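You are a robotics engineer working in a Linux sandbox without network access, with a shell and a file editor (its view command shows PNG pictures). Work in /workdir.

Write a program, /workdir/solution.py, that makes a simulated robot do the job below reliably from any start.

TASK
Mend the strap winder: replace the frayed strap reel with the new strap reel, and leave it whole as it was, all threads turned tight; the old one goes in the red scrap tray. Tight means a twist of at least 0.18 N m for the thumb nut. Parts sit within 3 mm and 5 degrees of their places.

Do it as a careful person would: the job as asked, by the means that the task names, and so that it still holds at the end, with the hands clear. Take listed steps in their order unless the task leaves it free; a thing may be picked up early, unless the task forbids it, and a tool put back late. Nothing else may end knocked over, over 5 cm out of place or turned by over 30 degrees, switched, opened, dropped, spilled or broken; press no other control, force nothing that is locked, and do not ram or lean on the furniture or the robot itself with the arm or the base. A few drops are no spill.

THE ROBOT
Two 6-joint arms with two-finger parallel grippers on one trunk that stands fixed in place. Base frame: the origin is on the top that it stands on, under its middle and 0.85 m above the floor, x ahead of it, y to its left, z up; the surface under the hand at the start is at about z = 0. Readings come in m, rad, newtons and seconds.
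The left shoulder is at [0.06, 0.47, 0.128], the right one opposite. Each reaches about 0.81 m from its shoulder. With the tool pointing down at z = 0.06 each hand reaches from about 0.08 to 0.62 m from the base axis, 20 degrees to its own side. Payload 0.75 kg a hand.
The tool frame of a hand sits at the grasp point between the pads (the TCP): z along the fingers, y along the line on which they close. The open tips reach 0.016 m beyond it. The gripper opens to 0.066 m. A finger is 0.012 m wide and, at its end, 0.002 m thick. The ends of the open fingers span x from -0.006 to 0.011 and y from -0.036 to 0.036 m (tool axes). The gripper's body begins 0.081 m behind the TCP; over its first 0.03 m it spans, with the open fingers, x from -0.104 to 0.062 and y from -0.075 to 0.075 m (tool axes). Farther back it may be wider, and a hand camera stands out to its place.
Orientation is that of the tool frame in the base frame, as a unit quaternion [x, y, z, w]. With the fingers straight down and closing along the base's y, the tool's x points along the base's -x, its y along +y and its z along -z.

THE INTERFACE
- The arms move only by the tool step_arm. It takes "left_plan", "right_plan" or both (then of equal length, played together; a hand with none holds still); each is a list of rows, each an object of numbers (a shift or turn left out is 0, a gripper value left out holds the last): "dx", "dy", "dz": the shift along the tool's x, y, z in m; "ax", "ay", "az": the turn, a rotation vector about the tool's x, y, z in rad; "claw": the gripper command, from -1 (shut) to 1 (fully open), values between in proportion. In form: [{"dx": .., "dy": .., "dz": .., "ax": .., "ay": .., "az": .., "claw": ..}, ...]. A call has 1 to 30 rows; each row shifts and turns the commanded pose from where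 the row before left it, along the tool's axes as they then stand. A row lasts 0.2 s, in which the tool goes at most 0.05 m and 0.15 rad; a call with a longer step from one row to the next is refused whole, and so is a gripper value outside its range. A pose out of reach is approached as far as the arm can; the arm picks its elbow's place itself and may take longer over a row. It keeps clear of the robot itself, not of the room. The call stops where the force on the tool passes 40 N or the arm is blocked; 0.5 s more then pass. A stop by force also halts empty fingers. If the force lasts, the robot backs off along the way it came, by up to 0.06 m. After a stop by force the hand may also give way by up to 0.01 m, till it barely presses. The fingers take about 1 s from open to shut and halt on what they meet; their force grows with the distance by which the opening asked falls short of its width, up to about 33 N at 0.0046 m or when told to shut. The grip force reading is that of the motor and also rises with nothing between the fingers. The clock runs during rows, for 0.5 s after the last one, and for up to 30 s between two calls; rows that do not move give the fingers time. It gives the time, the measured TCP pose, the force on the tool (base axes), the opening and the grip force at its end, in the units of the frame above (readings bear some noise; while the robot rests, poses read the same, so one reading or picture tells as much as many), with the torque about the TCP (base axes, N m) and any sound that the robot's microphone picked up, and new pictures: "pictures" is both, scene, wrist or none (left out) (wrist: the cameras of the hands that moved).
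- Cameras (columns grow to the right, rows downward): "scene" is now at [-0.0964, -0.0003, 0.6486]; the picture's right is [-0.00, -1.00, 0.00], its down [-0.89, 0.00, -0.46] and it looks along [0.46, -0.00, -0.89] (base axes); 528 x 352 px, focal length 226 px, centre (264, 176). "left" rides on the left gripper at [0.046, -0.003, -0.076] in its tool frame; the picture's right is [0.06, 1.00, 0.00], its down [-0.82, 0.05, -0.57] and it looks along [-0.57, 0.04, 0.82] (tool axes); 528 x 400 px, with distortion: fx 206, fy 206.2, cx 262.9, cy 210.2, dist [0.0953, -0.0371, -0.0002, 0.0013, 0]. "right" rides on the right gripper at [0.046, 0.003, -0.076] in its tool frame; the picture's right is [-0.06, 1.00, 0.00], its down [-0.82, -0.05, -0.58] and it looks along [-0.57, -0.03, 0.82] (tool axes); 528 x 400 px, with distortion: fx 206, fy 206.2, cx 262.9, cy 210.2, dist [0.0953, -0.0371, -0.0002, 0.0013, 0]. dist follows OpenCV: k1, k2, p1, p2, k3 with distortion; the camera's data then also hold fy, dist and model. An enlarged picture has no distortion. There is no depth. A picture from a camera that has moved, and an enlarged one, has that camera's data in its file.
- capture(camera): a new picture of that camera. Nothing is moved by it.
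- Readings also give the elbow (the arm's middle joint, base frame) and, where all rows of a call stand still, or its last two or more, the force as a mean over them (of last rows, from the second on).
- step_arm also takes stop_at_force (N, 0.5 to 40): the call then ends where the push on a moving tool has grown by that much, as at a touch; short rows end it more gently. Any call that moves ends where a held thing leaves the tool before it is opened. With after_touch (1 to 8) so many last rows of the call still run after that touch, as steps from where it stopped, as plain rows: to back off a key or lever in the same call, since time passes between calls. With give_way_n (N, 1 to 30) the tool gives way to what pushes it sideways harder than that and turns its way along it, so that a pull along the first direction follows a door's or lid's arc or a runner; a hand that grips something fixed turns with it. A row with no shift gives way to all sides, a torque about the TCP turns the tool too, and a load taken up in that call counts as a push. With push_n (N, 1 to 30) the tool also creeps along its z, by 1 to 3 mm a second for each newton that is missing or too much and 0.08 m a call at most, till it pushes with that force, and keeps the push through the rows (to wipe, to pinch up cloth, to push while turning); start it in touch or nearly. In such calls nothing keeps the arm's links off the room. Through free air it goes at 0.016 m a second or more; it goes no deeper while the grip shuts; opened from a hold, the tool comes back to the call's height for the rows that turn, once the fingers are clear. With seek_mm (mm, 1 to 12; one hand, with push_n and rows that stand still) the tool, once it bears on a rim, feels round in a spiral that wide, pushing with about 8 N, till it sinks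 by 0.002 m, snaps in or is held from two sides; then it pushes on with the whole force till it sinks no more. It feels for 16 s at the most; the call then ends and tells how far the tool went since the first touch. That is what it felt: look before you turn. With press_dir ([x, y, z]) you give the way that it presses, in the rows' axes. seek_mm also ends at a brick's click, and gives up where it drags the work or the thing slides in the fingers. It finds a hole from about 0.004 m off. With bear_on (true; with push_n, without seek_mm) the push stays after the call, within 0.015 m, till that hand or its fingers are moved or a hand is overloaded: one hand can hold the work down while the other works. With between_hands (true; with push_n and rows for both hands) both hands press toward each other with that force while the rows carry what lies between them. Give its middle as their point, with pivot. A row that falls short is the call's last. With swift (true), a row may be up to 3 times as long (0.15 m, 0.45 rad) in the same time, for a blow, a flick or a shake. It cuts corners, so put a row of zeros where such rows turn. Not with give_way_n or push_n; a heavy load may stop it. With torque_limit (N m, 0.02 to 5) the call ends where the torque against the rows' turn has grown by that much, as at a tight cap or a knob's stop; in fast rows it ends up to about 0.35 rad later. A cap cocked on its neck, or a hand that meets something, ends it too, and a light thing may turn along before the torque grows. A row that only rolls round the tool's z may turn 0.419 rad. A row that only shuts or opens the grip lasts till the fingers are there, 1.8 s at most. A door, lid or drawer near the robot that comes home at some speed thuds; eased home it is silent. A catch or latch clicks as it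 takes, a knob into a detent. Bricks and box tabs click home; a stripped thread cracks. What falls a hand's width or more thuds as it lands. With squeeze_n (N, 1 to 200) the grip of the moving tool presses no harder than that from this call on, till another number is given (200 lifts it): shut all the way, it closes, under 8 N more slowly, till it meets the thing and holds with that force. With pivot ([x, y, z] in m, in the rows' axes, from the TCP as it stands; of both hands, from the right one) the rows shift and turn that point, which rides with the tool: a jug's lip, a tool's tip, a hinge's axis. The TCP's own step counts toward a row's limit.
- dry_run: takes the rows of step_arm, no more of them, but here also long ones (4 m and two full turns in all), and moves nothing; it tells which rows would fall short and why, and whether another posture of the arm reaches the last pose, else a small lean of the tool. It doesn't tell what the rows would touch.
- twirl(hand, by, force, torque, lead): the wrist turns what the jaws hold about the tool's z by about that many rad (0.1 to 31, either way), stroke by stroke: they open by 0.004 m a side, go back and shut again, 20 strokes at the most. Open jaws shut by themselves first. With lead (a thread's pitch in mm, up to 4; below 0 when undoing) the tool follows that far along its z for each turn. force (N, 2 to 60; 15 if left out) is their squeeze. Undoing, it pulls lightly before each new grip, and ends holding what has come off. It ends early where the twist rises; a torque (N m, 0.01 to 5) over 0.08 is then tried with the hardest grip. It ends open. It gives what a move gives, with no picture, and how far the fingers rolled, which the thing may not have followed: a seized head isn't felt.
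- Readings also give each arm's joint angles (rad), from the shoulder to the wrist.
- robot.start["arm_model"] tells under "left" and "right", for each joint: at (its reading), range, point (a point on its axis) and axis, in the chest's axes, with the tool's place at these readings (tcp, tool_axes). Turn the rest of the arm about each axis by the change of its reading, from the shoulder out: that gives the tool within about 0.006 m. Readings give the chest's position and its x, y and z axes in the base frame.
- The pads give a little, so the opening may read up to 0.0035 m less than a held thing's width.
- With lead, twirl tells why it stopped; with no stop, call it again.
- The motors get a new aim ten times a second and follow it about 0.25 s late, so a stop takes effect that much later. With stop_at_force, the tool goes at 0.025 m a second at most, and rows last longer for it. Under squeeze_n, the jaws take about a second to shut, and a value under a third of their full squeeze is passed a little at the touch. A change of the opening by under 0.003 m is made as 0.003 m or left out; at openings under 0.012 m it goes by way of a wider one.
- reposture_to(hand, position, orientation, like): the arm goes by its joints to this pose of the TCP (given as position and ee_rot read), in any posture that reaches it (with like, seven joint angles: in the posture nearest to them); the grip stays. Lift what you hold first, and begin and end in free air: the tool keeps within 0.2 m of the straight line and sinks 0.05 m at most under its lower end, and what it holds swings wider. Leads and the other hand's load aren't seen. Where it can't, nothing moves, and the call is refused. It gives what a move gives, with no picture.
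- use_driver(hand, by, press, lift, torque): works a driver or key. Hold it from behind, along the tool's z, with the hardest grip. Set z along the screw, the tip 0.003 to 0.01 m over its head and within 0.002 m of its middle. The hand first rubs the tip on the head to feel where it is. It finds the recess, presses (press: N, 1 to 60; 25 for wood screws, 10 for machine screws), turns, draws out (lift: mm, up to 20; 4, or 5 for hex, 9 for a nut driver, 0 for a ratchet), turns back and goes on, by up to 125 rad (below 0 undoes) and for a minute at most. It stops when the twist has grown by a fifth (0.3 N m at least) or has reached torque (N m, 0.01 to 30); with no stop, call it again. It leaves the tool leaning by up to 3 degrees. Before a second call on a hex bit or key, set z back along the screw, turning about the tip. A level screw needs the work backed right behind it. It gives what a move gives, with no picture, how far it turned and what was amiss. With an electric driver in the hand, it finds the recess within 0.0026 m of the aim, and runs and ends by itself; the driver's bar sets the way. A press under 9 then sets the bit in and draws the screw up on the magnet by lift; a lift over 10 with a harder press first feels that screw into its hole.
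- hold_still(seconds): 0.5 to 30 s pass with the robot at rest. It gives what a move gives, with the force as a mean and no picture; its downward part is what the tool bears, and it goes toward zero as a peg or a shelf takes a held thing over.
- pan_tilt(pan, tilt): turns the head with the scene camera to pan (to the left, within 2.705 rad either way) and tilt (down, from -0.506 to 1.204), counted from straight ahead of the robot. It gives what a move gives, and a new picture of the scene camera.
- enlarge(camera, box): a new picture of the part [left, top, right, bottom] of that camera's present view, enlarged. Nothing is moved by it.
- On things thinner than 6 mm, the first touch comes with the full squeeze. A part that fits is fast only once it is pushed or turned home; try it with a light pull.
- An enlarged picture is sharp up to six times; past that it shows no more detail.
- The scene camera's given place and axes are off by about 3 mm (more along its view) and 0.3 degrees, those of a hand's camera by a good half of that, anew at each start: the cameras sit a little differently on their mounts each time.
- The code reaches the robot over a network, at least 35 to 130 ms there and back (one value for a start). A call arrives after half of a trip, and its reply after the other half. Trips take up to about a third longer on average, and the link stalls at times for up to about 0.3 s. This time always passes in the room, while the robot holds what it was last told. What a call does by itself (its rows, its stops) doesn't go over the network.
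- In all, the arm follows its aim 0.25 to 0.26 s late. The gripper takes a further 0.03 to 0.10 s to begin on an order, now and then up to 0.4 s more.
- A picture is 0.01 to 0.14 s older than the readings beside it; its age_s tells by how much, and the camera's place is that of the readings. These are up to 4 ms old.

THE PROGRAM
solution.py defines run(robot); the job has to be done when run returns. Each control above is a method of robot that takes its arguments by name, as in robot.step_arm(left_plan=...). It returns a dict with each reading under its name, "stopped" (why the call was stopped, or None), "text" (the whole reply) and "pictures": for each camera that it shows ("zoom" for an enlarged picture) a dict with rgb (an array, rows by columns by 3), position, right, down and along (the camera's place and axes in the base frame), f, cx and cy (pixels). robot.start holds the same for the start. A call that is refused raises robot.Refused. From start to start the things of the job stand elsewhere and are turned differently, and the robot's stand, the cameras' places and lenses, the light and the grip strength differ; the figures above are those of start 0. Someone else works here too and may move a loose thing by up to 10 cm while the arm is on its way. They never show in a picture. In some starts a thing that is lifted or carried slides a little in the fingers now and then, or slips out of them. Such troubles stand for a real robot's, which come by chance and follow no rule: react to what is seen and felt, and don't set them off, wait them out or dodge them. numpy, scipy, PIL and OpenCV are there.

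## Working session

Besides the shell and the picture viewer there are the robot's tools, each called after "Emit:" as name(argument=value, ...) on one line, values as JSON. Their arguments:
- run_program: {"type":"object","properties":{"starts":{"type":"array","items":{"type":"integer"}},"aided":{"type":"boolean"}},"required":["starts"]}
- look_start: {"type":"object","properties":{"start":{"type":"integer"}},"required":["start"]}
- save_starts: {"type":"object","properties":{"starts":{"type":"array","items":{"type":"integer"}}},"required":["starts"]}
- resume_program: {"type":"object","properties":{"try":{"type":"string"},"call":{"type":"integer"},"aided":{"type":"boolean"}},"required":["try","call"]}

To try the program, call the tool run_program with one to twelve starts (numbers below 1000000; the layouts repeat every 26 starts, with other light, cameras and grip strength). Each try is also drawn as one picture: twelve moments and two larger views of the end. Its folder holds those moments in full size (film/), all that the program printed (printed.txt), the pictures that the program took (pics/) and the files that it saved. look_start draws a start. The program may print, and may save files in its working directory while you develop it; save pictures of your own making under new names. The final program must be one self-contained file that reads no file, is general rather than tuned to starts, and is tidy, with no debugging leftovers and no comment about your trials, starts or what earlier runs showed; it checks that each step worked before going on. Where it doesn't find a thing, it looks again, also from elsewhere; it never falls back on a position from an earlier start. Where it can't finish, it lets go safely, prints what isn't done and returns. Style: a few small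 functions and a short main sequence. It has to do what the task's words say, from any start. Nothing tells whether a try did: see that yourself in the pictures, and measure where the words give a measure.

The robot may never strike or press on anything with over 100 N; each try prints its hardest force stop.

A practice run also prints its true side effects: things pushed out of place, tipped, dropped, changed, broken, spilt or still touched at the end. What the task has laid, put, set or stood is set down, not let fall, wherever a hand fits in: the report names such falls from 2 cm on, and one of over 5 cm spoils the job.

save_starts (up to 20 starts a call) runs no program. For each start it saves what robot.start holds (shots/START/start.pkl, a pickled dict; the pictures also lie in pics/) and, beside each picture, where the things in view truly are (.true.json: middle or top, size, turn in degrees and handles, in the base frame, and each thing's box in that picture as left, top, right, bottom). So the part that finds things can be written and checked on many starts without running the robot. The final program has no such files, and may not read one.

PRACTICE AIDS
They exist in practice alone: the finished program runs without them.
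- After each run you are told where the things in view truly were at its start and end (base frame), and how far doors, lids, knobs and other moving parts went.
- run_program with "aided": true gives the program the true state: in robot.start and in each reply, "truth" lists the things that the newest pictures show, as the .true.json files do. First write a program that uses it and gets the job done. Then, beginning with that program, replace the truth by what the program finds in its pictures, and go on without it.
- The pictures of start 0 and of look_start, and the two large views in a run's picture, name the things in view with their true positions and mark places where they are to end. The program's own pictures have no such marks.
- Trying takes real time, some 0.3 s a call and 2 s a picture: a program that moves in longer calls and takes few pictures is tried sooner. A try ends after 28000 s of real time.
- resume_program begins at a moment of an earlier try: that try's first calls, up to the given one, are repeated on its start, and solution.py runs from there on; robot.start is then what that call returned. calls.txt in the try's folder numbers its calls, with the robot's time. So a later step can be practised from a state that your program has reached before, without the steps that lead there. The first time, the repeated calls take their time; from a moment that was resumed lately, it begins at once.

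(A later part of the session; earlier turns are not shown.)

```bash
cd /workdir && cat runs/023_start37/printed.txt | head -30; grep -n "" runs/023_start37/trace.txt | tail -150 | cut -c1-220
```

```text
Stopped: the thumb nut did not get tight.
Trying again: the thumb nut slipped out of the fingers.
502: 695 1001.1     carry right [ 285.7 -204.4    9. ] 
503: 696 1002.9       STOP stopped in row 6 (right hand): the held thing left the tool; the commanded pose is now the measured one
504: 696 1002.9       mv r [ 287.4 -202.9  137. ] err [  1.5  -0.2 -35.9] [ 0.  -0.  -0.5] F [-0.2 -0.5 -1.8] gap 0.0
505: 696 1002.9   PRINT Trying again: the thumb nut slipped out of the fingers.
506: 696 1002.9   pick  right thumb nut
507: 696 1002.9     find_fallen  right thumb nut
508: 698 1005.8       mv r [ 288.7 -203.7  137. ] err [-1.  -1.5 -5.8] [-0.7  0.4  0.2] F [ 0.   0.6 -1.9] gap 0.0661
509: 699 1007.8       mv r [ 287.1 -200.3  200. ] err [-1.1 -0.9  0.7] [-0.  -0.1 -0.5] F [ 0.6  1.  -2. ] gap 0.0661
510: 700 1007.8       see find_fallen NUT q0.63 s1.00 at [ 294.5 -195.9   22.7] d [  7.4   4.3 -17.3] rot [ 0.   0.  -3.8] true [ 282. -195.   17.] y-121.0 t90 FAIL
511: 700 1007.8       see find_fallen OVERTURNED_NUT q0.53 s1.00 at [ 301.5 -195.6   16.4] d [ 14.4   4.7 -23.6] rot [ -0.   -0.  -17.4] true [ 282. -195.   17.] y-121.0 t90 FAIL
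512: 700 1007.8       see find_fallen LYING_NUT q0.85 s1.00 at [ 288.4 -197.3   -3.5] d [  1.3   3.  -43.5] rot [-0.  -0.   0.7] true [ 282. -195.    9.] y-121.0 t90 
513: 701 1012.1     mv r [ 288.4 -197.3  137. ] err [ 1.2  2.  -2.4] [-0.2  0.3  0.7] F [-0.2 -0.4  2. ] gap 0.0661
514: 702 1012.1     see sight NUT q0.61 s1.00 at [ 308.4 -198.    -9.2] d [20.  -0.7 -5.8] rot [-3.1  1.5  5.2] true [ 282. -195.   17.] y-121.0 t90 FAIL
515: 702 1012.1     see sight OVERTURNED_NUT q0.61 s1.00 at [ 294.3 -204.   -10.3] d [ 5.9 -6.7 -6.8] rot [ -9.8  -3.3 -14.6] true [ 282. -195.   17.] y-121.0 t90 FAIL
516: 702 1012.1     see sight LYING_NUT q0.92 s1.00 at [ 287.9 -197.2    3.9] d [-0.5  0.1  7.3] rot [-0.3 -0.5 -0.6] true [ 282. -195.    9.] y-121.0 t90 
517: 704 1016.9     mv r [ 290.  -198.5   55.9] err [-0.2 -1.7  1.9] [ 0.1 -0.1 -0.1] F [-0.1  0.3  0.8] gap 0.0551
518: 705 1016.9     see sight NUT q0.53 s1.00 at [ 288.9 -200.6    4.6] d [ 1.  -3.4  0.7] rot [-11.1  -7.2  -9.3] true [ 282. -195.   17.] y-121.0 t90 FAIL
519: 705 1016.9     see sight OVERTURNED_NUT q0.51 s1.00 at [ 290.6 -202.1    8.9] d [ 2.8 -5.   5. ] rot [-10.4   5.9  -1.8] true [ 282. -195.   17.] y-121.0 t90 FAIL
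520: 705 1016.9     see sight LYING_NUT q0.83 s1.00 at [ 288.5 -196.5    6.8] d [0.6 0.7 2.9] rot [-1.  -1.4 -0.6] true [ 282. -195.    9.] y-121.0 t90 
521: 706 1019.1     mv r [ 290.6 -197.8   34.8] err [-0.2  0.8 -0.4] [ 0.1 -0.   0.2] F [1.  0.2 0.9] gap 0.0551
522: 707 1020.3     shut 0.0319 32.9 Mz 0.02 at [ 289.1 -197.5   33. ]
523: 707 1020.3   tip_over  right
524: 707 1020.3     carry right [ 285.7 -204.4    9. ] 
525: 708 1022.9       mv r [ 289.1 -197.5  137. ] err [-1.3 -0.1 -0.9] [-0.2  0.2  0.2] F [-0.6 -0.6 -2.8] gap 0.0319
526: 709 1023.8       mv r [ 286.4 -205.4  137. ] err [0.4 0.4 0.5] [ 0.2 -0.4 -0.6] F [ 3.   3.4 -0.7] gap 0.0319
527: 710 1023.8       see inspect LYING_NUT q0.94 s0.68 at [ 286.1 -204.9  110. ] d [-0.2 -1.1 -1.3] rot [-1.1 -0.9  0.7] true [ 280. -202.  113.] y-123.0 t90 
528: 710 1023.8     set_down right [ 285.7 -204.4    9. ] 
529: 711 1026.1       mv r [ 287.  -204.9   76.5] err [-0.6 -0.1 -0.3] [-0.6  0.1  0.6] F [0.5 0.8 1.1] gap 0.0319
530: 711 1026.1       lower right [ 285.7 -204.4    9. ] 
531: 712 1027.7         mv r [ 287.  -204.9   64.2] err [ 0.7  0.9 -0.3] [ 0.5  0.2 -0.4] F [-1.1  0.5  0.4] gap 0.0319
532: 713 1029.5         mv r [ 287.  -204.9   51.9] err [-0.  -1.4 -1.2] [-0.3 -0.2  0.1] F [0.7 0.3 0.2] gap 0.0319
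533: 714 1031.2         mv r [ 287.  -204.9   38.7] err [-0.6  2.5  1.3] [-0.1 -0.   0.2] F [ 0.6 -0.1  1.2] gap 0.0319
534: 715 1032.2         mv r [ 287.  -204.9   38.5] err [ 0.5 -1.1 -0.2] [-0.1  0.3 -0.4] F [0.  1.3 1.3] gap 0.0319
535: 716 1035.2         touch r (0.0,) at [ 287.8 -206.    33.2] load [ 286.4 -205.5    5.7] F [-0.6  1.7  1.5]
536: 716 1035.2         -> -3.3
537: 716 1035.2       let_go right
538: 718 1038.7     mv r [ 287.7 -206.1  137. ] err [ 0.2 -0.5  3. ] [ 0.1 -0.5  0.3] F [ 0.5  0.3 -1.2] gap 0.0528
539: 720 1041.5     mv r [ 301.7 -214.8   53.1] err [ 1.2 -0.2 -1.5] [ 0.1  0.1 -0. ] F [-2.  -2.1  0.4] gap 0.0528
540: 721 1041.5     see sight NUT q0.49 s1.00 at [ 287.  -203.3   -0.3] d [ 0.7  2.3 -6. ] rot [-15.8  15.5   0.1] true [ 280. -203.   16.] y-121.0 t90 FAIL
541: 721 1041.5     see sight OVERTURNED_NUT q0.51 s1.00 at [ 294.  -205.    12.2] d [7.7 0.5 6.5] rot [-0.5  0.3 -9.9] true [ 280. -203.   16.] y-121.0 t90 FAIL
542: 721 1041.5     see sight LYING_NUT q0.94 s1.00 at [ 287.  -203.1    1.9] d [ 0.7  2.5 -3.8] rot [-0.1 -1.2 -0.2] true [ 280. -203.    8.] y-121.0 t90 
543: 722 1043.9     mv r [ 293.3 -207.    27.7] err [-2.5  0.5  0.8] [-0.   0.1  0.2] F [1.4 0.6 0.3] gap 0.0528
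544: 723 1044.9     mv r [ 292.9 -206.9   28.5] err [-1.9 -0.3 -1.5] [-0.3 -0.2  0.1] F [-1.1 -0.7  0. ] gap 0.0528
545: 724 1045.8     mv r [ 293. -207.   27.] err [ 0.6  1.2 -1. ] [ 0.3 -0.8 -0.4] F [-0.8 -0.8  0.7] gap 0.0528
546: 725 1047.0     shut 0.0319 32.9 Mz 0.01 at [ 293.5 -205.5   25.7]
547: 725 1047.0     set_down right [ 299.1 -212.6   23.3] 
548: 726 1050.6       mv r [ 280.9 -199.8   74. ] err [ 0.6  0.1 -0.5] [-0.2 -0.2 -0.1] F [-0.5 -2.4  0.1] gap 0.0315
549: 726 1050.6       lower right [ 299.1 -212.6   23.3] 
550: 727 1052.2         mv r [ 280.9 -199.8   61.6] err [ 0.1 -0.6 -0. ] [-0.1 -0.3  0.1] F [ 0.8 -0.4  0.5] gap 0.0315
551: 728 1053.7         mv r [ 280.9 -199.8   49.7] err [-0.8  0.6 -0.3] [-0.4  0.3  0. ] F [-0.7 -0.5  0. ] gap 0.0315
552: 729 1055.5         mv r [ 280.9 -199.8   37.4] err [0.4 2.1 1. ] [-0.2 -0.2  0.2] F [0.5 0.  2.1] gap 0.0315
553: 730 1056.7         mv r [ 280.9 -199.8   36. ] err [ 1.6 -1.1 -0.7] [ 0.5 -0.3 -0.6] F [-0.1  0.   1.5] gap 0.0315
554: 731 1059.7         touch r (0.0,) at [ 282.  -201.1   22.9] load [ 300.2 -214.1   12.1] F [-3.   0.8  5.4]
555: 731 1059.7         -> -11.2
556: 731 1059.7       let_go right
557: 733 1062.4     mv r [ 253.7 -184.1   43.9] err [ 1.7 -1.3 -1.2] [-0.1 -0.1  0.2] F [ 0.3 -0.8 -3.3] gap 0.0528
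558: 733 1062.4   pick  right thumb nut
559: 734 1065.2     mv r [ 255.3 -185.4  137. ] err [-2.4  1.4  0.5] [0.1 0.3 0.1] F [ 0.4  0.2 -1.7] gap 0.0528
560: 735 1066.4     mv r [ 285.7 -204.4  137. ] err [ 0.1 -0.6 -0.1] [-0.2  0.2 -0.4] F [-2.7 -2.4 -1.8] gap 0.0528
561: 736 1066.4     see sight NUT q0.97 s1.00 at [ 281.4 -192.3    8.3] d [-4.3 12.  -0.7] rot [  0.1  -0.1 -14.8] true [ 279. -192.    9.] y165.0 t0 
562: 736 1066.4     see sight OVERTURNED_NUT q0.70 s1.00 at [ 281.2 -192.3   12.1] d [-4.5 12.1  3.1] rot [ -0.3  -0.6 -14.7] true [ 279. -192.    9.] y165.0 t0 
563: 736 1066.4     see sight LYING_NUT q0.67 s1.00 at [ 289.  -196.4    0.9] d [ 3.3  7.9 -8.1] rot [ -0.9  -0.6 -30.4] true [ 279. -192.    1.] y165.0 t0 
564: 738 1071.5     mv r [ 283.9 -192.3   53.3] err [-0.4  1.   0.5] [0.3 0.3 0.2] F [0.9 0.5 1.2] gap 0.0559
565: 739 1071.5     see sight NUT q0.96 s1.00 at [ 282.2 -192.5    7.7] d [ 0.8 -0.2 -0.6] rot [-0.3 -0.2 -0.3] true [ 279. -192.    9.] y165.0 t0 
566: 739 1071.5     see sight OVERTURNED_NUT q0.69 s1.00 at [ 281.8 -192.5   11.9] d [ 0.5 -0.2  3.6] rot [-0.8 -3.5 -0.2] true [ 279. -192.    9.] y165.0 t0 
567: 739 1071.5     see sight LYING_NUT q0.83 s1.00 at [ 280.1 -192.6    0.1] d [-1.2 -0.2 -8.2] rot [ 6.5 14.7 43.5] true [ 279. -192.    1.] y165.0 t0 
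568: 740 1073.9     mv r [ 284.7 -192.5   28.7] err [-0.3  1.  -1.1] [-0.4 -0.1  0.5] F [0.2 0.1 1.7] gap 0.0559
569: 741 1075.1     shut 0.0319 33.1 Mz 0.0 at [ 283.7 -192.2   26. ]
570: 741 1075.1   slip_over_stud  right
571: 741 1075.1     carry right [365.9 -14.4  80.5] 
572: 742 1077.9       mv r [ 283.7 -192.2  137. ] err [ 0.  -1.5 -2.1] [-0.1 -0.2 -0.2] F [ 0.3 -0.2 -2.2] gap 0.0319
573: 743 1080.3       mv r [367.4 -14.1 137. ] err [-1.8  1.7  0.6] [-0.2  0.2  0.3] F [-4.7 -6.2 -1.8] gap 0.0319
574: 744 1080.3       see inspect NUT q0.99 s0.77 at [364.3 -12.5 118.3] d [ 0.3  0.3 -1. ] rot [-0.6 -1.  13.3] true [359. -10. 119.] y163.0 t0 
575: 745 1081.7     mv r [367.5 -14.6 129.8] err [ 0.1  0.4 -4. ] [-0.3 -0.1 -0.2] F [5.5 6.9 1.2] gap 0.0319
576: 746 1083.3     mv r [367.5 -14.6 113.8] err [-0.6 -0.5 -0.2] [-0.3  0.1  0.1] F [4.1 7.  0.8] gap 0.0319
577: 747 1084.7     mv r [367.5 -14.6 105.8] err [0.6 0.7 1.4] [-0.1 -0.3  0.1] F [3.3 5.1 0.6] gap 0.0319
578: 748 1084.7     see inspect NUT q1.00 s0.76 at [366.5 -13.9  88.3] d [ 0.  -0.2  0.3] rot [-0.  -0.3 13.2] true [362. -12.  88.] y163.0 t1 
579: 748 1084.7     see align CLOSED_CASE q1.00 s0.60 at [366.1 -14.7   9.2] d [ 0.3 -0.3  0.2] rot [-0.   0.1  0.2] true [362. -12.   9.] y-90.0 t0 
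580: 749 1086.0     mv r [367.4 -14.3 107. ] err [ 0.4 -1.3 -2.4] [-0.2  0.2 -0.1] F [3.6 5.8 0.1] gap 0.0319
581: 750 1087.0     mv r [367.5 -14.5 104.6] err [1.1 0.3 0.8] [ 0.5 -0.2  0. ] F [3.5 5.7 0.1] gap 0.0319
582: 751 1088.0     mv r [367.5 -14.5 105.4] err [-1.7 -1.3  1.6] [-0.5  0.8 -0. ] F [-1.4 -1.5 -1.5] gap 0.0319
583: 752 1091.0     touch r (0.0,) at [367.7 -13.5  92.9] load [366.1 -13.2  73.9] F [2.4 4.2 5. ]
584: 752 1091.0   let_go right
585: 753 1092.1   run_down 
586: 754 1095.0     roll -3.822 went -3.82 Mz -0.05 at [366.  -16.   86.6] F [-2.  -3.  -0.6] gap 0.0521
587: 755 1096.2     mv r [363.9 -16.   95. ] err [ 0.6 -0.1 -7.7] [-0.8  0.4  0.2] F [ 0.1 -0.2 -1.6] gap 0.0521
588: 756 1097.3     mv r [363.9 -16.   95. ] err [-0.   0.5 -0.7] [0.3 0.1 0.1] F [4.9 6.5 0.8] gap 0.0521
589: 757 1099.3     shut 0.0334 8.3 Mz 0.01 at [363.3 -15.4  94.1]
590: 758 1103.5     roll 5.7 went 5.694 Mz 0.08 at [365.4 -13.8  96.1] F [ 8.1 11.1 -0.6] gap 0.0323
591: 760 1108.0     roll -5.712 went -5.7 Mz -0.06 at [362.6 -16.7  96.9] F [ 0.6  1.1 -0.6] gap 0.0505
592: 761 1109.0     mv r [363.9 -16.   93.9] err [-0.1  0.   2.8] [ 0.2 -0.2  0.1] F [-4.2 -4.6 -1.3] gap 0.0505
593: 762 1109.9     mv r [363.9 -16.   93.9] err [-0.1  0.1  2.8] [ 0.2 -0.2  0.1] F [-2.8 -3.6  0.1] gap 0.0505
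594: 763 1110.9     mv r [363.9 -16.   93.9] err [-0.  -0.8  2.6] [ 0.  -0.3  0.2] F [-2.3 -3.  -0.8] gap 0.0505
595: 764 1111.8     mv r [363.9 -16.   93.9] err [1.4 2.1 2.8] [ 0.7 -0.6  0.1] F [ 0.5 -0.2  1. ] gap 0.0505
596: 765 1112.8     mv r [363.9 -16.   93.9] err [ 0.6 -1.   2.3] [-0.2 -0.5  0.2] F [0.9 2.1 0.2] gap 0.0505
597: 766 1114.8     shut 0.0327 8.5 Mz -0.03 at [362.1 -16.4  95.7]
598: 767 1119.5     roll 5.7 went 5.691 Mz 0.07 at [364.2 -16.3  96. ] F [2.  2.3 0.7] gap 0.0327
599: 769 1124.1     roll -5.714 went -5.698 Mz -0.02 at [363.5 -17.1  96.3] F [ 0.3 -0.1  0.8] gap 0.0505
600: 770 1125.0     mv r [363.9 -16.   92.7] err [-0.8 -1.7 -2.4] [-0.4 -0.1  0. ] F [1.8 2.1 1. ] gap 0.0505
601: 771 1126.0     mv r [363.8 -16.2  90.3] err [-1.1 -0.1 -0.1] [0.4 0.  0.1] F [-1.3 -1.3  0.6] gap 0.0505
602: 772 1128.2     shut 0.0327 8.3 Mz 0.03 at [361.7 -16.6  87.3]
603: 773 1132.7     roll 5.7 went 5.686 Mz 0.07 at [364.6 -14.8  87.5] F [ 1.3  1.1 -2.9] gap 0.0323
604: 775 1137.3     roll -5.7 went -5.688 Mz -0.06 at [361.6 -16.5  85.2] F [0.5 0.2 0.4] gap 0.0505
605: 776 1138.4     mv r [363.9 -16.   91.6] err [-1.5 -0.5 -1.7] [-0.3  0.2  0.4] F [-2.4 -2.8 -2.3] gap 0.0505
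606: 777 1140.4     shut 0.0327 7.9 Mz -0.01 at [363.5 -15.7  90.5]
607: 778 1145.4     roll 5.7 went 5.688 Mz 0.08 at [364.9 -15.5  91.8] F [-1.   0.  -3.6] gap 0.0327
608: 780 1150.1     roll -5.698 went -5.688 Mz -0.05 at [366.  -16.6  91.2] F [0.9 1.2 0.6] gap 0.0505
609: 781 1151.0     mv r [364.2 -16.1  91.2] err [-0.4  0.2  0.3] [0.3 0.6 0.4] F [ 2.2  3.1 -0.6] gap 0.0505
610: 782 1153.0     shut 0.0331 8.8 Mz -0.01 at [362.7 -16.3  91.5]
611: 783 1158.8     roll 5.7 went 5.69 Mz 0.11 at [365.1 -16.5  92.3] F [-0.3  0.8 -3.1] gap 0.0327
612: 785 1162.5     roll -4.273 went -4.253 Mz -0.06 at [365.  -15.8  93.3] F [1.5 2.2 0.8] gap 0.0505
613: 786 1163.5     mv r [364.  -12.7  89.3] err [-1.1  0.5  5.7] [ 0.2 -0.4  1. ] F [-3.9 -5.  -0.3] gap 0.0505
614: 787 1164.5     mv r [364.  -12.7  89.3] err [0.4 0.6 5.3] [-0.5 -1.6  0.2] F [-4.3 -5.4 -0.6] gap 0.0505
615: 788 1165.4     mv r [364.  -12.7  89.3] err [1.2 0.5 0.1] [ 0.6 -0.2 -0.5] F [0.8 1.4 0.4] gap 0.0505
616: 789 1166.6     shut 0.0319 33.2 Mz -0.06 at [365.4 -12.   88.9]
617: 790 1174.9     roll 2.85 went 2.831 Mz 0.07 at [367.4 -13.9  88.1] F [-0.7 -1.2 -0.6] gap 0.0319
618: 792 1178.1     roll -2.865 went -2.843 Mz -0.07 at [365.9 -14.4  87. ] F [-0.7 -0.9  1.7] gap 0.0509
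619: 793 1179.0     mv r [364.3 -13.   87. ] err [ 1.3 -0.3 -0.4] [0.2 0.3 0.5] F [-0.6  0.1  1.1] gap 0.0509
620: 794 1180.2     shut 0.0327 33.6 Mz -0.01 at [365.6 -12.9  86.6]
621: 795 1187.8     roll 2.85 went 2.834 Mz 0.08 at [366.3 -13.2  86.1] F [-0.7 -2.6 -0.4] gap 0.0327
622: 797 1190.7     roll -2.849 went -2.827 Mz -0.04 at [365.7 -13.1  84.9] F [0.4 1.  0.6] gap 0.0509
623: 798 1191.9     shut 0.0319 33.0 Mz 0.0 at [366.  -13.2  85.1]
624: 799 1199.0     roll 2.85 went 2.83 Mz 0.09 at [366.1 -13.1  84.3] F [0.1 0.3 0.8] gap 0.0319
625: 801 1202.0     roll -2.847 went -2.823 Mz -0.04 at [365.6 -13.   85.8] F [-0.3 -1.   0.6] gap 0.0509
626: 802 1203.1     shut 0.0327 33.0 Mz -0.09 at [366.  -13.2  85.7]
627: 803 1208.6     STOP stopped in row 19 (right hand): the torque grew by the amount asked; the commanded pose is now the measured one
628: 803 1208.6     roll 2.85 went 1.777 Mz -0.2 at [366.1 -13.3  85.6] F [-1.5  0.1 -0.4] gap 0.0327
629: 804 1209.7     tighten 
630: 805 1210.5       roll -0.367 went -0.357 Mz -0.07 at [365.7 -13.   85.6] F [-2.1 -2.3 -0.1] gap 0.0505
631: 806 1211.3       roll 0.03 went 0.006 Mz 0.08 at [366.4 -12.7  84.9] F [ 1.1  0.5 -0.2] gap 0.0505
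632: 807 1212.0       roll 0.03 went 0.033 Mz 0.06 at [366.4 -13.4  82.3] F [4.1 4.9 0.5] gap 0.0505
633: 808 1212.8       roll 0.03 went 0.033 Mz 0.06 at [366.2 -13.7  81.8] F [3.6 5.3 0.2] gap 0.0505
634: 809 1213.5       roll 0.03 went 0.026 Mz 0.04 at [365.4 -14.7  83.7] F [-2.8 -3.  -0.7] gap 0.0505
635: 810 1214.3       roll 0.03 went 0.033 Mz 0.07 at [366.2 -13.6  87.3] F [-2.8 -4.2  0.4] gap 0.0505
636: 811 1215.3       shut 0.0327 32.4 Mz 0.02 at [366.9 -12.3  87.2]
637: 812 1216.0       roll 0.03 went 0.023 Mz 0.23 at [367.  -12.3  87.2] F [-1.1 -1.2  0.2] gap 0.0327
638: 813 1216.8       roll 0.03 went 0.022 Mz 0.26 at [367.  -12.4  87.2] F [-1.  -1.9 -0.2] gap 0.0327
639: 814 1217.6       roll 0.03 went 0.03 Mz 0.31 at [367.1 -12.4  87.2] F [4.3 5.1 5.1] gap 0.0327
640: 815 1218.3       roll 0.03 went 0.032 Mz 0.39 at [367.1 -12.4  87.1] F [3.6 4.7 4.9] gap 0.0327
641: 816 1219.1       roll 0.03 went 0.028 Mz 0.37 at [367.1 -12.5  87.2] F [1.8 1.1 1. ] gap 0.0327
642: 817 1220.1       -> 322.5
643: 817 1220.1     confirm_seated  right thumb nut
644: 818 1222.2       mv r [368.4 -14.4 112. ] err [0.4 0.6 5.3] [ 0.3 -0.2 -0.8] F [-1.5 -2.5 -0.2] gap 0.0505
645: 819 1222.2       see align CLOSED_CASE q1.00 s0.73 at [365.4 -13.7   8.7] d [-0.5  0.7 -0.3] rot [-0.1  0.1 -0.3] true [362. -12.   9.] y-90.0 t0 
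646: 819 1222.2       see sight NUT q0.92 s1.00 at [366.6 -14.1  67.5] d [0.8 0.3 0.5] rot [ 0.4 -2.1  4.5] true [362. -12.  67.] y94.0 t0 
647: 819 1222.2       see sight OVERTURNED_NUT q0.72 s1.00 at [366.3 -14.1  71.6] d [0.4 0.3 4.6] rot [ 0.2 -5.1  4.2] true [362. -12.  67.] y94.0 t0 
648: 819 1222.2       see sight LYING_NUT q0.78 s1.00 at [364.3 -14.6  57.9] d [-1.6 -0.2 -9.1] rot [-0.3 19.5  1. ] true [362. -12.  59.] y94.0 t0 
649: 819 1222.2 withdraw  right
650: 821 1225.0   mv r [369.2 -14.7 137. ] err [-0.3 -0.9 -4.5] [-0.1  0.1 -0.2] F [-3.7 -6.2 -0.7] gap 0.0505
651: 822 1229.0   mv r [ 200. -350.  250.] err [-3.1 -3.1 -0.8] [ 1.  -0.5 -0.5] F [1.4 1.3 0.6] gap 0.0505
```

```bash
cd /workdir && cat devlog.py; cat t21.py t22.py; cat sm.sh; cat dbg.py; cat mk.sh mkres.py e14.py e13.py
```

```text
# ---- development logging
import pickle as _pk, traceback as _tb, inspect as _ins
from PIL import Image as _Im, ImageDraw as _Dr
np.set_printoptions(precision=1, suppress=True, linewidth=200)
_T = []; _PICS = []; _S = {'t': 0, 'n': 0, 'truth': {}, 'depth': 0}
def _say(*a): _T.append(f"{_S['n']:4d} {_S['t']:6.1f} " + '  ' * _S['depth'] + ' '.join(str(x) for x in a))
class _Log:
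    def __init__(self, robot):
        self._r = robot; self.start = robot.start; self.Refused = robot.Refused; self.log = []
        self._add('start', {}, robot.start)
    def _add(self, name, kw, r):
        d = {k: v for k, v in r.items() if k != 'pictures'}
        d['pictures'] = {c: {a: b for a, b in p.items() if a != 'rgb'} for c, p in r.get('pictures', {}).items()}
        self.log.append((name, kw, d)); _S['t'] = r.get('t', _S['t']); _S['n'] = len(self.log) - 1 + _S.get('base', 0); _S['last'] = r if 't' in r else _S.get('last')
        if r.get('truth'): _S['truth'] = {t['name']: t for t in r['truth']}
        if r.get('stopped'): _say('STOP', r['stopped'][:150])
        extra = [l for l in r['text'].split('\n') if l and not l.startswith(('left', 'right', 'chest', 'head', 't:', 'stopped', 'stops so far'))]
        if extra and name == 'step_arm': _say('TEXT', extra)
    def __getattr__(self, name):
        f = getattr(self._r, name)
        def g(**kw):
            r = f(**kw); self._add(name, kw, r); return r
        return g
_NAMES = {id(v): k for k, v in list(globals().items()) if isinstance(v, (Outline, Body))}
_TRUE = {'OVERTURNED_NUT': ('thumb nut', .009), 'LYING_NUT': ('thumb nut', .017), 'NUT': ('thumb nut', .009), 'NEW_REEL': ('new strap reel', .018), 'OLD_REEL': ('frayed strap reel', .018), 'COVER': ('winder cover', .011),
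         'OPEN_CASE': ('winder case', .036), 'CLOSED_CASE': ('winder case', .036), 'TRAY': ('scrap tray', .011)}
_search = search
def search(view, outline, position, axes, *a, **k):
    m = _search(view, outline, position, axes, *a, **k); name = _NAMES.get(id(outline), '?'); who = [f.function for f in _ins.stack(0)[1:6] if f.function not in ('search', 'seek', '<dictcomp>')][0]
    t = _S['truth'].get(_TRUE.get(name, ('',))[0]); tt = ''
    if t: tt = f"true {(np.array(t['centre']) - [0, -.019 * ('CASE' in name or name == 'COVER'), _TRUE[name][1]]) * 1000} y{t['yaw']} t{t['tilt']}"
    _say('see', who, name, f'q{m.quality:.2f} s{m.seen:.2f}', 'at', m.position * 1000, 'd', (m.position - position) * 1000, 'rot', np.degrees(rotvec(m.axes @ axes.T)), tt, '' if m else 'FAIL')
    im = 255 * (view.rgb / 255) ** .8; im[view.clear == 0] = im[view.clear == 0] * .8 + [0, 0, 30]; im = im.astype(np.uint8).copy()
    o = outline.seen_from((view.position - m.position) @ m.axes)
    for u in view.project(m.position + o.points @ m.axes.T):
        if np.all(np.abs(u) < 1e4): cv2.circle(im, (int(round(u[0] * 16)), int(round(u[1] * 16))), 14, (255, 0, 255) if m else (255, 255, 0), -1, cv2.LINE_AA, 4)
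    cv2.putText(im, f"{_S['n']} {who} {name} {m.quality:.2f}", (4, 14), 0, .5, (0, 255, 255), 1, cv2.LINE_AA)
    _PICS.append((_S['n'], name, who, cv2.imencode('.jpg', im[..., ::-1])[1].tobytes()))
    _S.setdefault('searches', []).append((_S['n'], name, who, view.position, view.axes, position, axes, a, k, m.position, m.axes, m.quality, m.seen, t))
    _S.setdefault('views', {})[_S['n'], who] = (cv2.imencode('.png', view.rgb.astype(np.uint8))[1].tobytes(), view.position, view.axes, view.focal, view.centre, view.dist, cv2.imencode('.png', view.clear)[1].tobytes())
    return m
def _snap(b):
    out = {}
    for k, v in vars(b).items():
        if isinstance(v, (Hand, Thing)):
            out[k] = {a: x.copy() if isinstance(x, np.ndarray) else x for a, x in vars(v).items() if isinstance(x, (np.ndarray, bool, float, int))}
            if isinstance(v, Hand): out[k]['load'] = [n for n, t in vars(b).items() if t is v.load and t is not None]
            else: out[k]['outline'] = _NAMES.get(id(v.posture.outline))
    return out
def _restore(robot, blob, call):
    import base64
    start, snap, ov = _pk.loads(base64.b64decode(blob))
    robot.start.setdefault('arm_model', start['arm_model']); robot.start['chest position'] = start['chest position']
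    for k, v in start.items(): robot.start.setdefault(k, v)
    _S['base'] = call; b = Bench(robot)
    for k, d in snap.items():
        for a, x in d.items():
            if a == 'load': x = getattr(b, x[0]) if x else None
            if a == 'outline':
                t = getattr(b, k); t.posture = ([q for q in t.postures if q.outline is globals()[x]] or [t.posture])[0]; t.posture.outline = globals()[x]
            if a in ('outline', 'yaws', 'keyed', 'grip', 'room', 'width', 'seat', 'middle', 'slant'): continue
            setattr(getattr(b, k), a, x)
    ov['rgb'] = np.zeros((352, 528, 3)); b.overview = View(ov)
    return b
def _wrap(name):
    f = globals()[name]
    def g(*a, **k):
        _say(name, *[x.name if isinstance(x, Thing) else x.side if isinstance(x, Hand) else x * 1000 if isinstance(x, np.ndarray) and x.shape == (3,) else x if isinstance(x, (int, float)) else '' for x in a])
        if _S['depth'] == 0 and 'bench' in _S: _S.setdefault('snaps', {})[_S['n']] = _snap(_S['bench'])
        _S['depth'] += 1
        try:
            r = f(*a, **k)
            if isinstance(r, (float, np.floating)): _say('->', round(r * 1000, 1))
            return r
        finally: _S['depth'] -= 1
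    g.__name__ = name; globals()[name] = g
for _n in 'survey find_fallen tip_over pull_off find calibrate pick carry lower let_go set_down slip_over_stud fit unscrew take_off_nut take_off_cover scrap_old_reel fit_new_reel fit_cover fit_and_tighten_nut withdraw tighten run_down put_aside put_in_tray confirm_seated'.split():
    if _n in globals(): _wrap(_n)
_move = Hand.move
def _m(self, position, axes, *a, **k):
    try: _move(self, position, axes, *a, **k)
    finally: _say('mv', self.side[0], position * 1000, 'err', (self.position - position) * 1000, np.degrees(rotvec(self.axes @ axes.T)), 'F', np.array(_S['last'][self.side + '_ft_force']), 'gap', self.gap)
Hand.move = _m
_roll = Hand.roll
def _r(self, angle, *a, **k):
    q = self.angles[5]; _roll(self, angle, *a, **k); _say('roll', round(angle, 3), 'went', round(self.angles[5] - q, 3), 'Mz', self.twist, 'at', self.position * 1000, 'F', np.array(_S['last'][self.side + '_ft_force']), 'gap', self.gap)
Hand.roll = _r
_touch = Hand.touch
def _t(self, *a, **k):
    _touch(self, *a, **k); _say('touch', 'r', a, 'at', self.position * 1000, 'load', self.load_pose[0] * 1000, 'F', np.array(_S['last'][self.side + '_ft_force']))
Hand.touch = _t
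_shut = Hand.shut
def _s(self, *a, **k):
    _shut(self, *a, **k); _say('shut', self.gap, _S['last'][self.side + '_grip_force'], 'Mz', self.twist, 'at', self.position * 1000)
Hand.shut = _s
_init = Bench.__init__
def _i(self, robot): _init(self, robot); _S['bench'] = self
Bench.__init__ = _i
_print = print
def print(*a, **k):
    _say('PRINT', *a); _print(*a, **k)
_run = run
def run(robot):
    L = _Log(robot)
    try: _run(L)
    except Exception:
        _T.append(_tb.format_exc()); print(_tb.format_exc()[-400:])
    finally:
        _pk.dump((L.log, _PICS, _S.get('searches'), _S.get('views')), open('log.pkl', 'wb')); open('trace.txt', 'w').write('\n'.join(_T) + '\n')
        if 'bench' in _S: _S.setdefault('snaps', {})[_S['n']] = _snap(_S['bench'])
        _pk.dump(_S.get('snaps'), open('snaps.pkl', 'wb'))
import pickle,sys,time
exec(open('final.py').read())
np.set_printoptions(precision=1,suppress=True,linewidth=200)
def mkview(s):
    v=View.__new__(View); v.rgb=s[2].astype(np.float32); v.position,v.axes,v.focal,v.centre,v.dist,v.clear=s[3:9]; v.smooth=gaussian_filter(v.rgb,(.7,.7,0)); return v
S=pickle.load(open('runs/022_start37/shots.pkl','rb'))
def draw(v,o,m):
    im=(255*(v.rgb/255)**.7).astype(np.uint8).copy(); o=o.seen_from((v.position-m.position)@m.axes)
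    for u in v.project(m.position+o.points@m.axes.T):
        cv2.circle(im,(int(round(u[0]*16)),int(round(u[1]*16))),14,(255,0,255),-1,cv2.LINE_AA,4)
    return im
if __name__=='__main__':
  ims=[]
  for s in S:
    if 'zoom' in s[0] and s[1]['tilt']==180:
        v=mkview(s); p=at_height(np.array(s[1]['centre'])+[.003,-.002,0],.009)
        for h in (.014,.015,.016):
          for rc in (.0075,.008,.0085):
            o=ring(0.01615,h,72,0,h,lobes=12,ripple=.00055)+ring(.0045,.018,20,1)+ring(rc,.018,28,0)
            m=search(v,o,p,np.eye(3),[.008]*3,.002,np.radians([0,-10,10]),tilt=0.0)
            print(s[0],h,rc,round(m.quality,2),m.position*1000)
            if h==.015 and rc==.008: ims.append(draw(v,o,m))
        if len(ims)==2: break
  from m import montage
  montage(ims,'v/a.png',2,labels=['']*9)
from t21 import *
from m import montage
ims=[];lab=[]
for s in S:
    if 'zoom' in s[0]: continue
    v=mkview(s); p=at_height(np.array(s[1]['centre'])+[.003,-.002,0],.009); kind=s[0].split()[1]
    spans,step,tilt={'low':([.008]*3,.0025,.02),'high':((.035,.035,.011),.0025,.02),'scene':(NEARBY,.004,0)}[kind]
    out=[]; t0=time.time()
    for o,y in ((NUT,[0,-10,10]),(OVERTURNED_NUT,[0,-10,10]),(LYING_NUT,range(-90,90,15))):
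        m=search(v,o,p,np.eye(3),spans,step,np.radians(y),tilt=tilt,count=8 if kind=='scene' else 4); out.append(f'{m.merit:.2f} {np.linalg.norm(m.position-p)*1000:3.0f} {np.degrees(np.arccos(m.axes[2,2])):2.0f}')
    if s[1]['tilt']==90: ims.append(draw(v,o,m)); out.append(str(np.degrees(rotvec(m.axes))))
    print(s[0].ljust(9),str(s[1]['tilt']).rjust(3),' | '.join(out),round(time.time()-t0,1))
montage(ims,'v/a.png',3,labels=['']*9)
#!/bin/bash
# short summary of traces
for d in "$@"; do echo "== $d"; grep -h "PRINT\|STOP\|TEXT\|FAIL\|touch\|->\|Error" $d/trace.txt | grep -v "torque grew" | sed 's/  */ /g; s/touch r \(.*\) at .* load/T\1/' | cut -c1-${W:-130}; done
import sys,pickle,glob,cv2,numpy as np
from m import montage
run='runs/'+sys.argv[1]; P=pickle.load(open(run+'/log.pkl','rb'))[1]
sel=sys.argv[2:]
def want(p):
    return any((s.isdigit() and int(s)==p[0]) or s in (p[1],p[2]) or ('-' in s and int(s.split('-')[0])<=p[0]<=int(s.split('-')[1])) for s in sel)
ims=[cv2.imdecode(np.frombuffer(p[3],np.uint8),1)[...,::-1].copy() for p in P if want(p)][:12]
montage(ims,'v/a.png',min(3,len(ims)),labels=['']*len(ims)); print(len(ims))
#!/bin/bash
cd /workdir && cat src/[0-9]*.py > final.py && cat final.py "$@" devlog.py > solution.py && python3 -c "exec(open('solution.py').read())" && wc -l final.py
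import sys,pickle,glob,base64,os
run='runs/'+sys.argv[1]; call=int(sys.argv[2])
log=pickle.load(open(run+'/log.pkl','rb'))[0]
snap=pickle.load(open(run+'/snaps.pkl','rb'))[call] if os.path.exists(run+'/snaps.pkl') else pickle.load(open(run+'/state.pkl','rb'))
ov=[d['pictures']['scene'] for n,k,d in log if n=='pan_tilt'][0]
blob=base64.b64encode(pickle.dumps(({k:v for k,v in log[0][2].items() if k not in('pictures','truth')},snap,ov))).decode()
open('res.py','w').write(f"\n_BLOB={blob!r}\n_CALL={call}\n")
def run(robot):
    b=_restore(robot,_BLOB,_CALL); H=b.right; H.take(robot.start); H.aim=H.angles.copy()
    attempt(b,fit_and_tighten_nut); withdraw(b,H)
def run(robot):
    import pickle
    b=_restore(robot,_BLOB,_CALL); H=b.right; H.take(robot.start); H.aim=H.angles.copy(); nut=b.nut
    off=np.array([.0028,-.002,0]); shots=[]
    def truth():
        robot.capture(camera='scene'); return dict(_S['truth']['thumb nut'])
    def shot(tag,t):
        v=H.view(H.picture()); shots.append((tag,t,v.rgb.astype(np.uint8),v.position,v.axes,v.focal,v.centre,v.dist,v.clear))
    def zoom(tag,t):
        u=H.view(H.picture()).project(np.array(t['centre'])+off)
        box=np.clip([u[0]-66,u[1]-50,u[0]+66,u[1]+50],0,[528,400,528,400]).astype(int).tolist()
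        v=H.view(robot.enlarge(camera='right',box=box)['pictures']['zoom']); shots.append((tag,t,v.rgb.astype(np.uint8),v.position,v.axes,v.focal,v.centre,v.dist,v.clear))
    try:
      for k,(h,pitch) in enumerate([(.137,0),(.137,0),(.137,.1),(.1,0),(.137,.6),(.1,.9),(.137,0),(.137,0),(.08,0),(.137,0),(.137,0),(0,0)]):
        rise(H); H.open(); t=truth(); _say('RES',k,t); p=np.array(t['centre'])+off
        v=scene_view(b,at_height(p,.009),NEARBY); shots.append((f'{k} scene',t,v.rgb.astype(np.uint8),v.position,v.axes,v.focal,v.centre,v.dist,v.clear))
        if not h or H.reach(p)>.58: break
        travel(H,p,DOWN); shot(f'{k} high',t)
        H.move(p+UP*.04,DOWN,.015); shot(f'{k} low',t); zoom(f'{k} zoom',t)
        H.settle(p+[.0025,0,.012],DOWN); H.shut(); _say('RES gap',H.gap)
        travel(H,np.array([.31,-.2,0]),DOWN); H.move(np.array([.31,-.2,h]),turn([0,pitch,0])@DOWN); H.open(); robot.hold_still(seconds=2)
        H.move(np.array([.31,-.2,.137]),DOWN)
    finally: pickle.dump(shots,open('shots.pkl','wb'))
```

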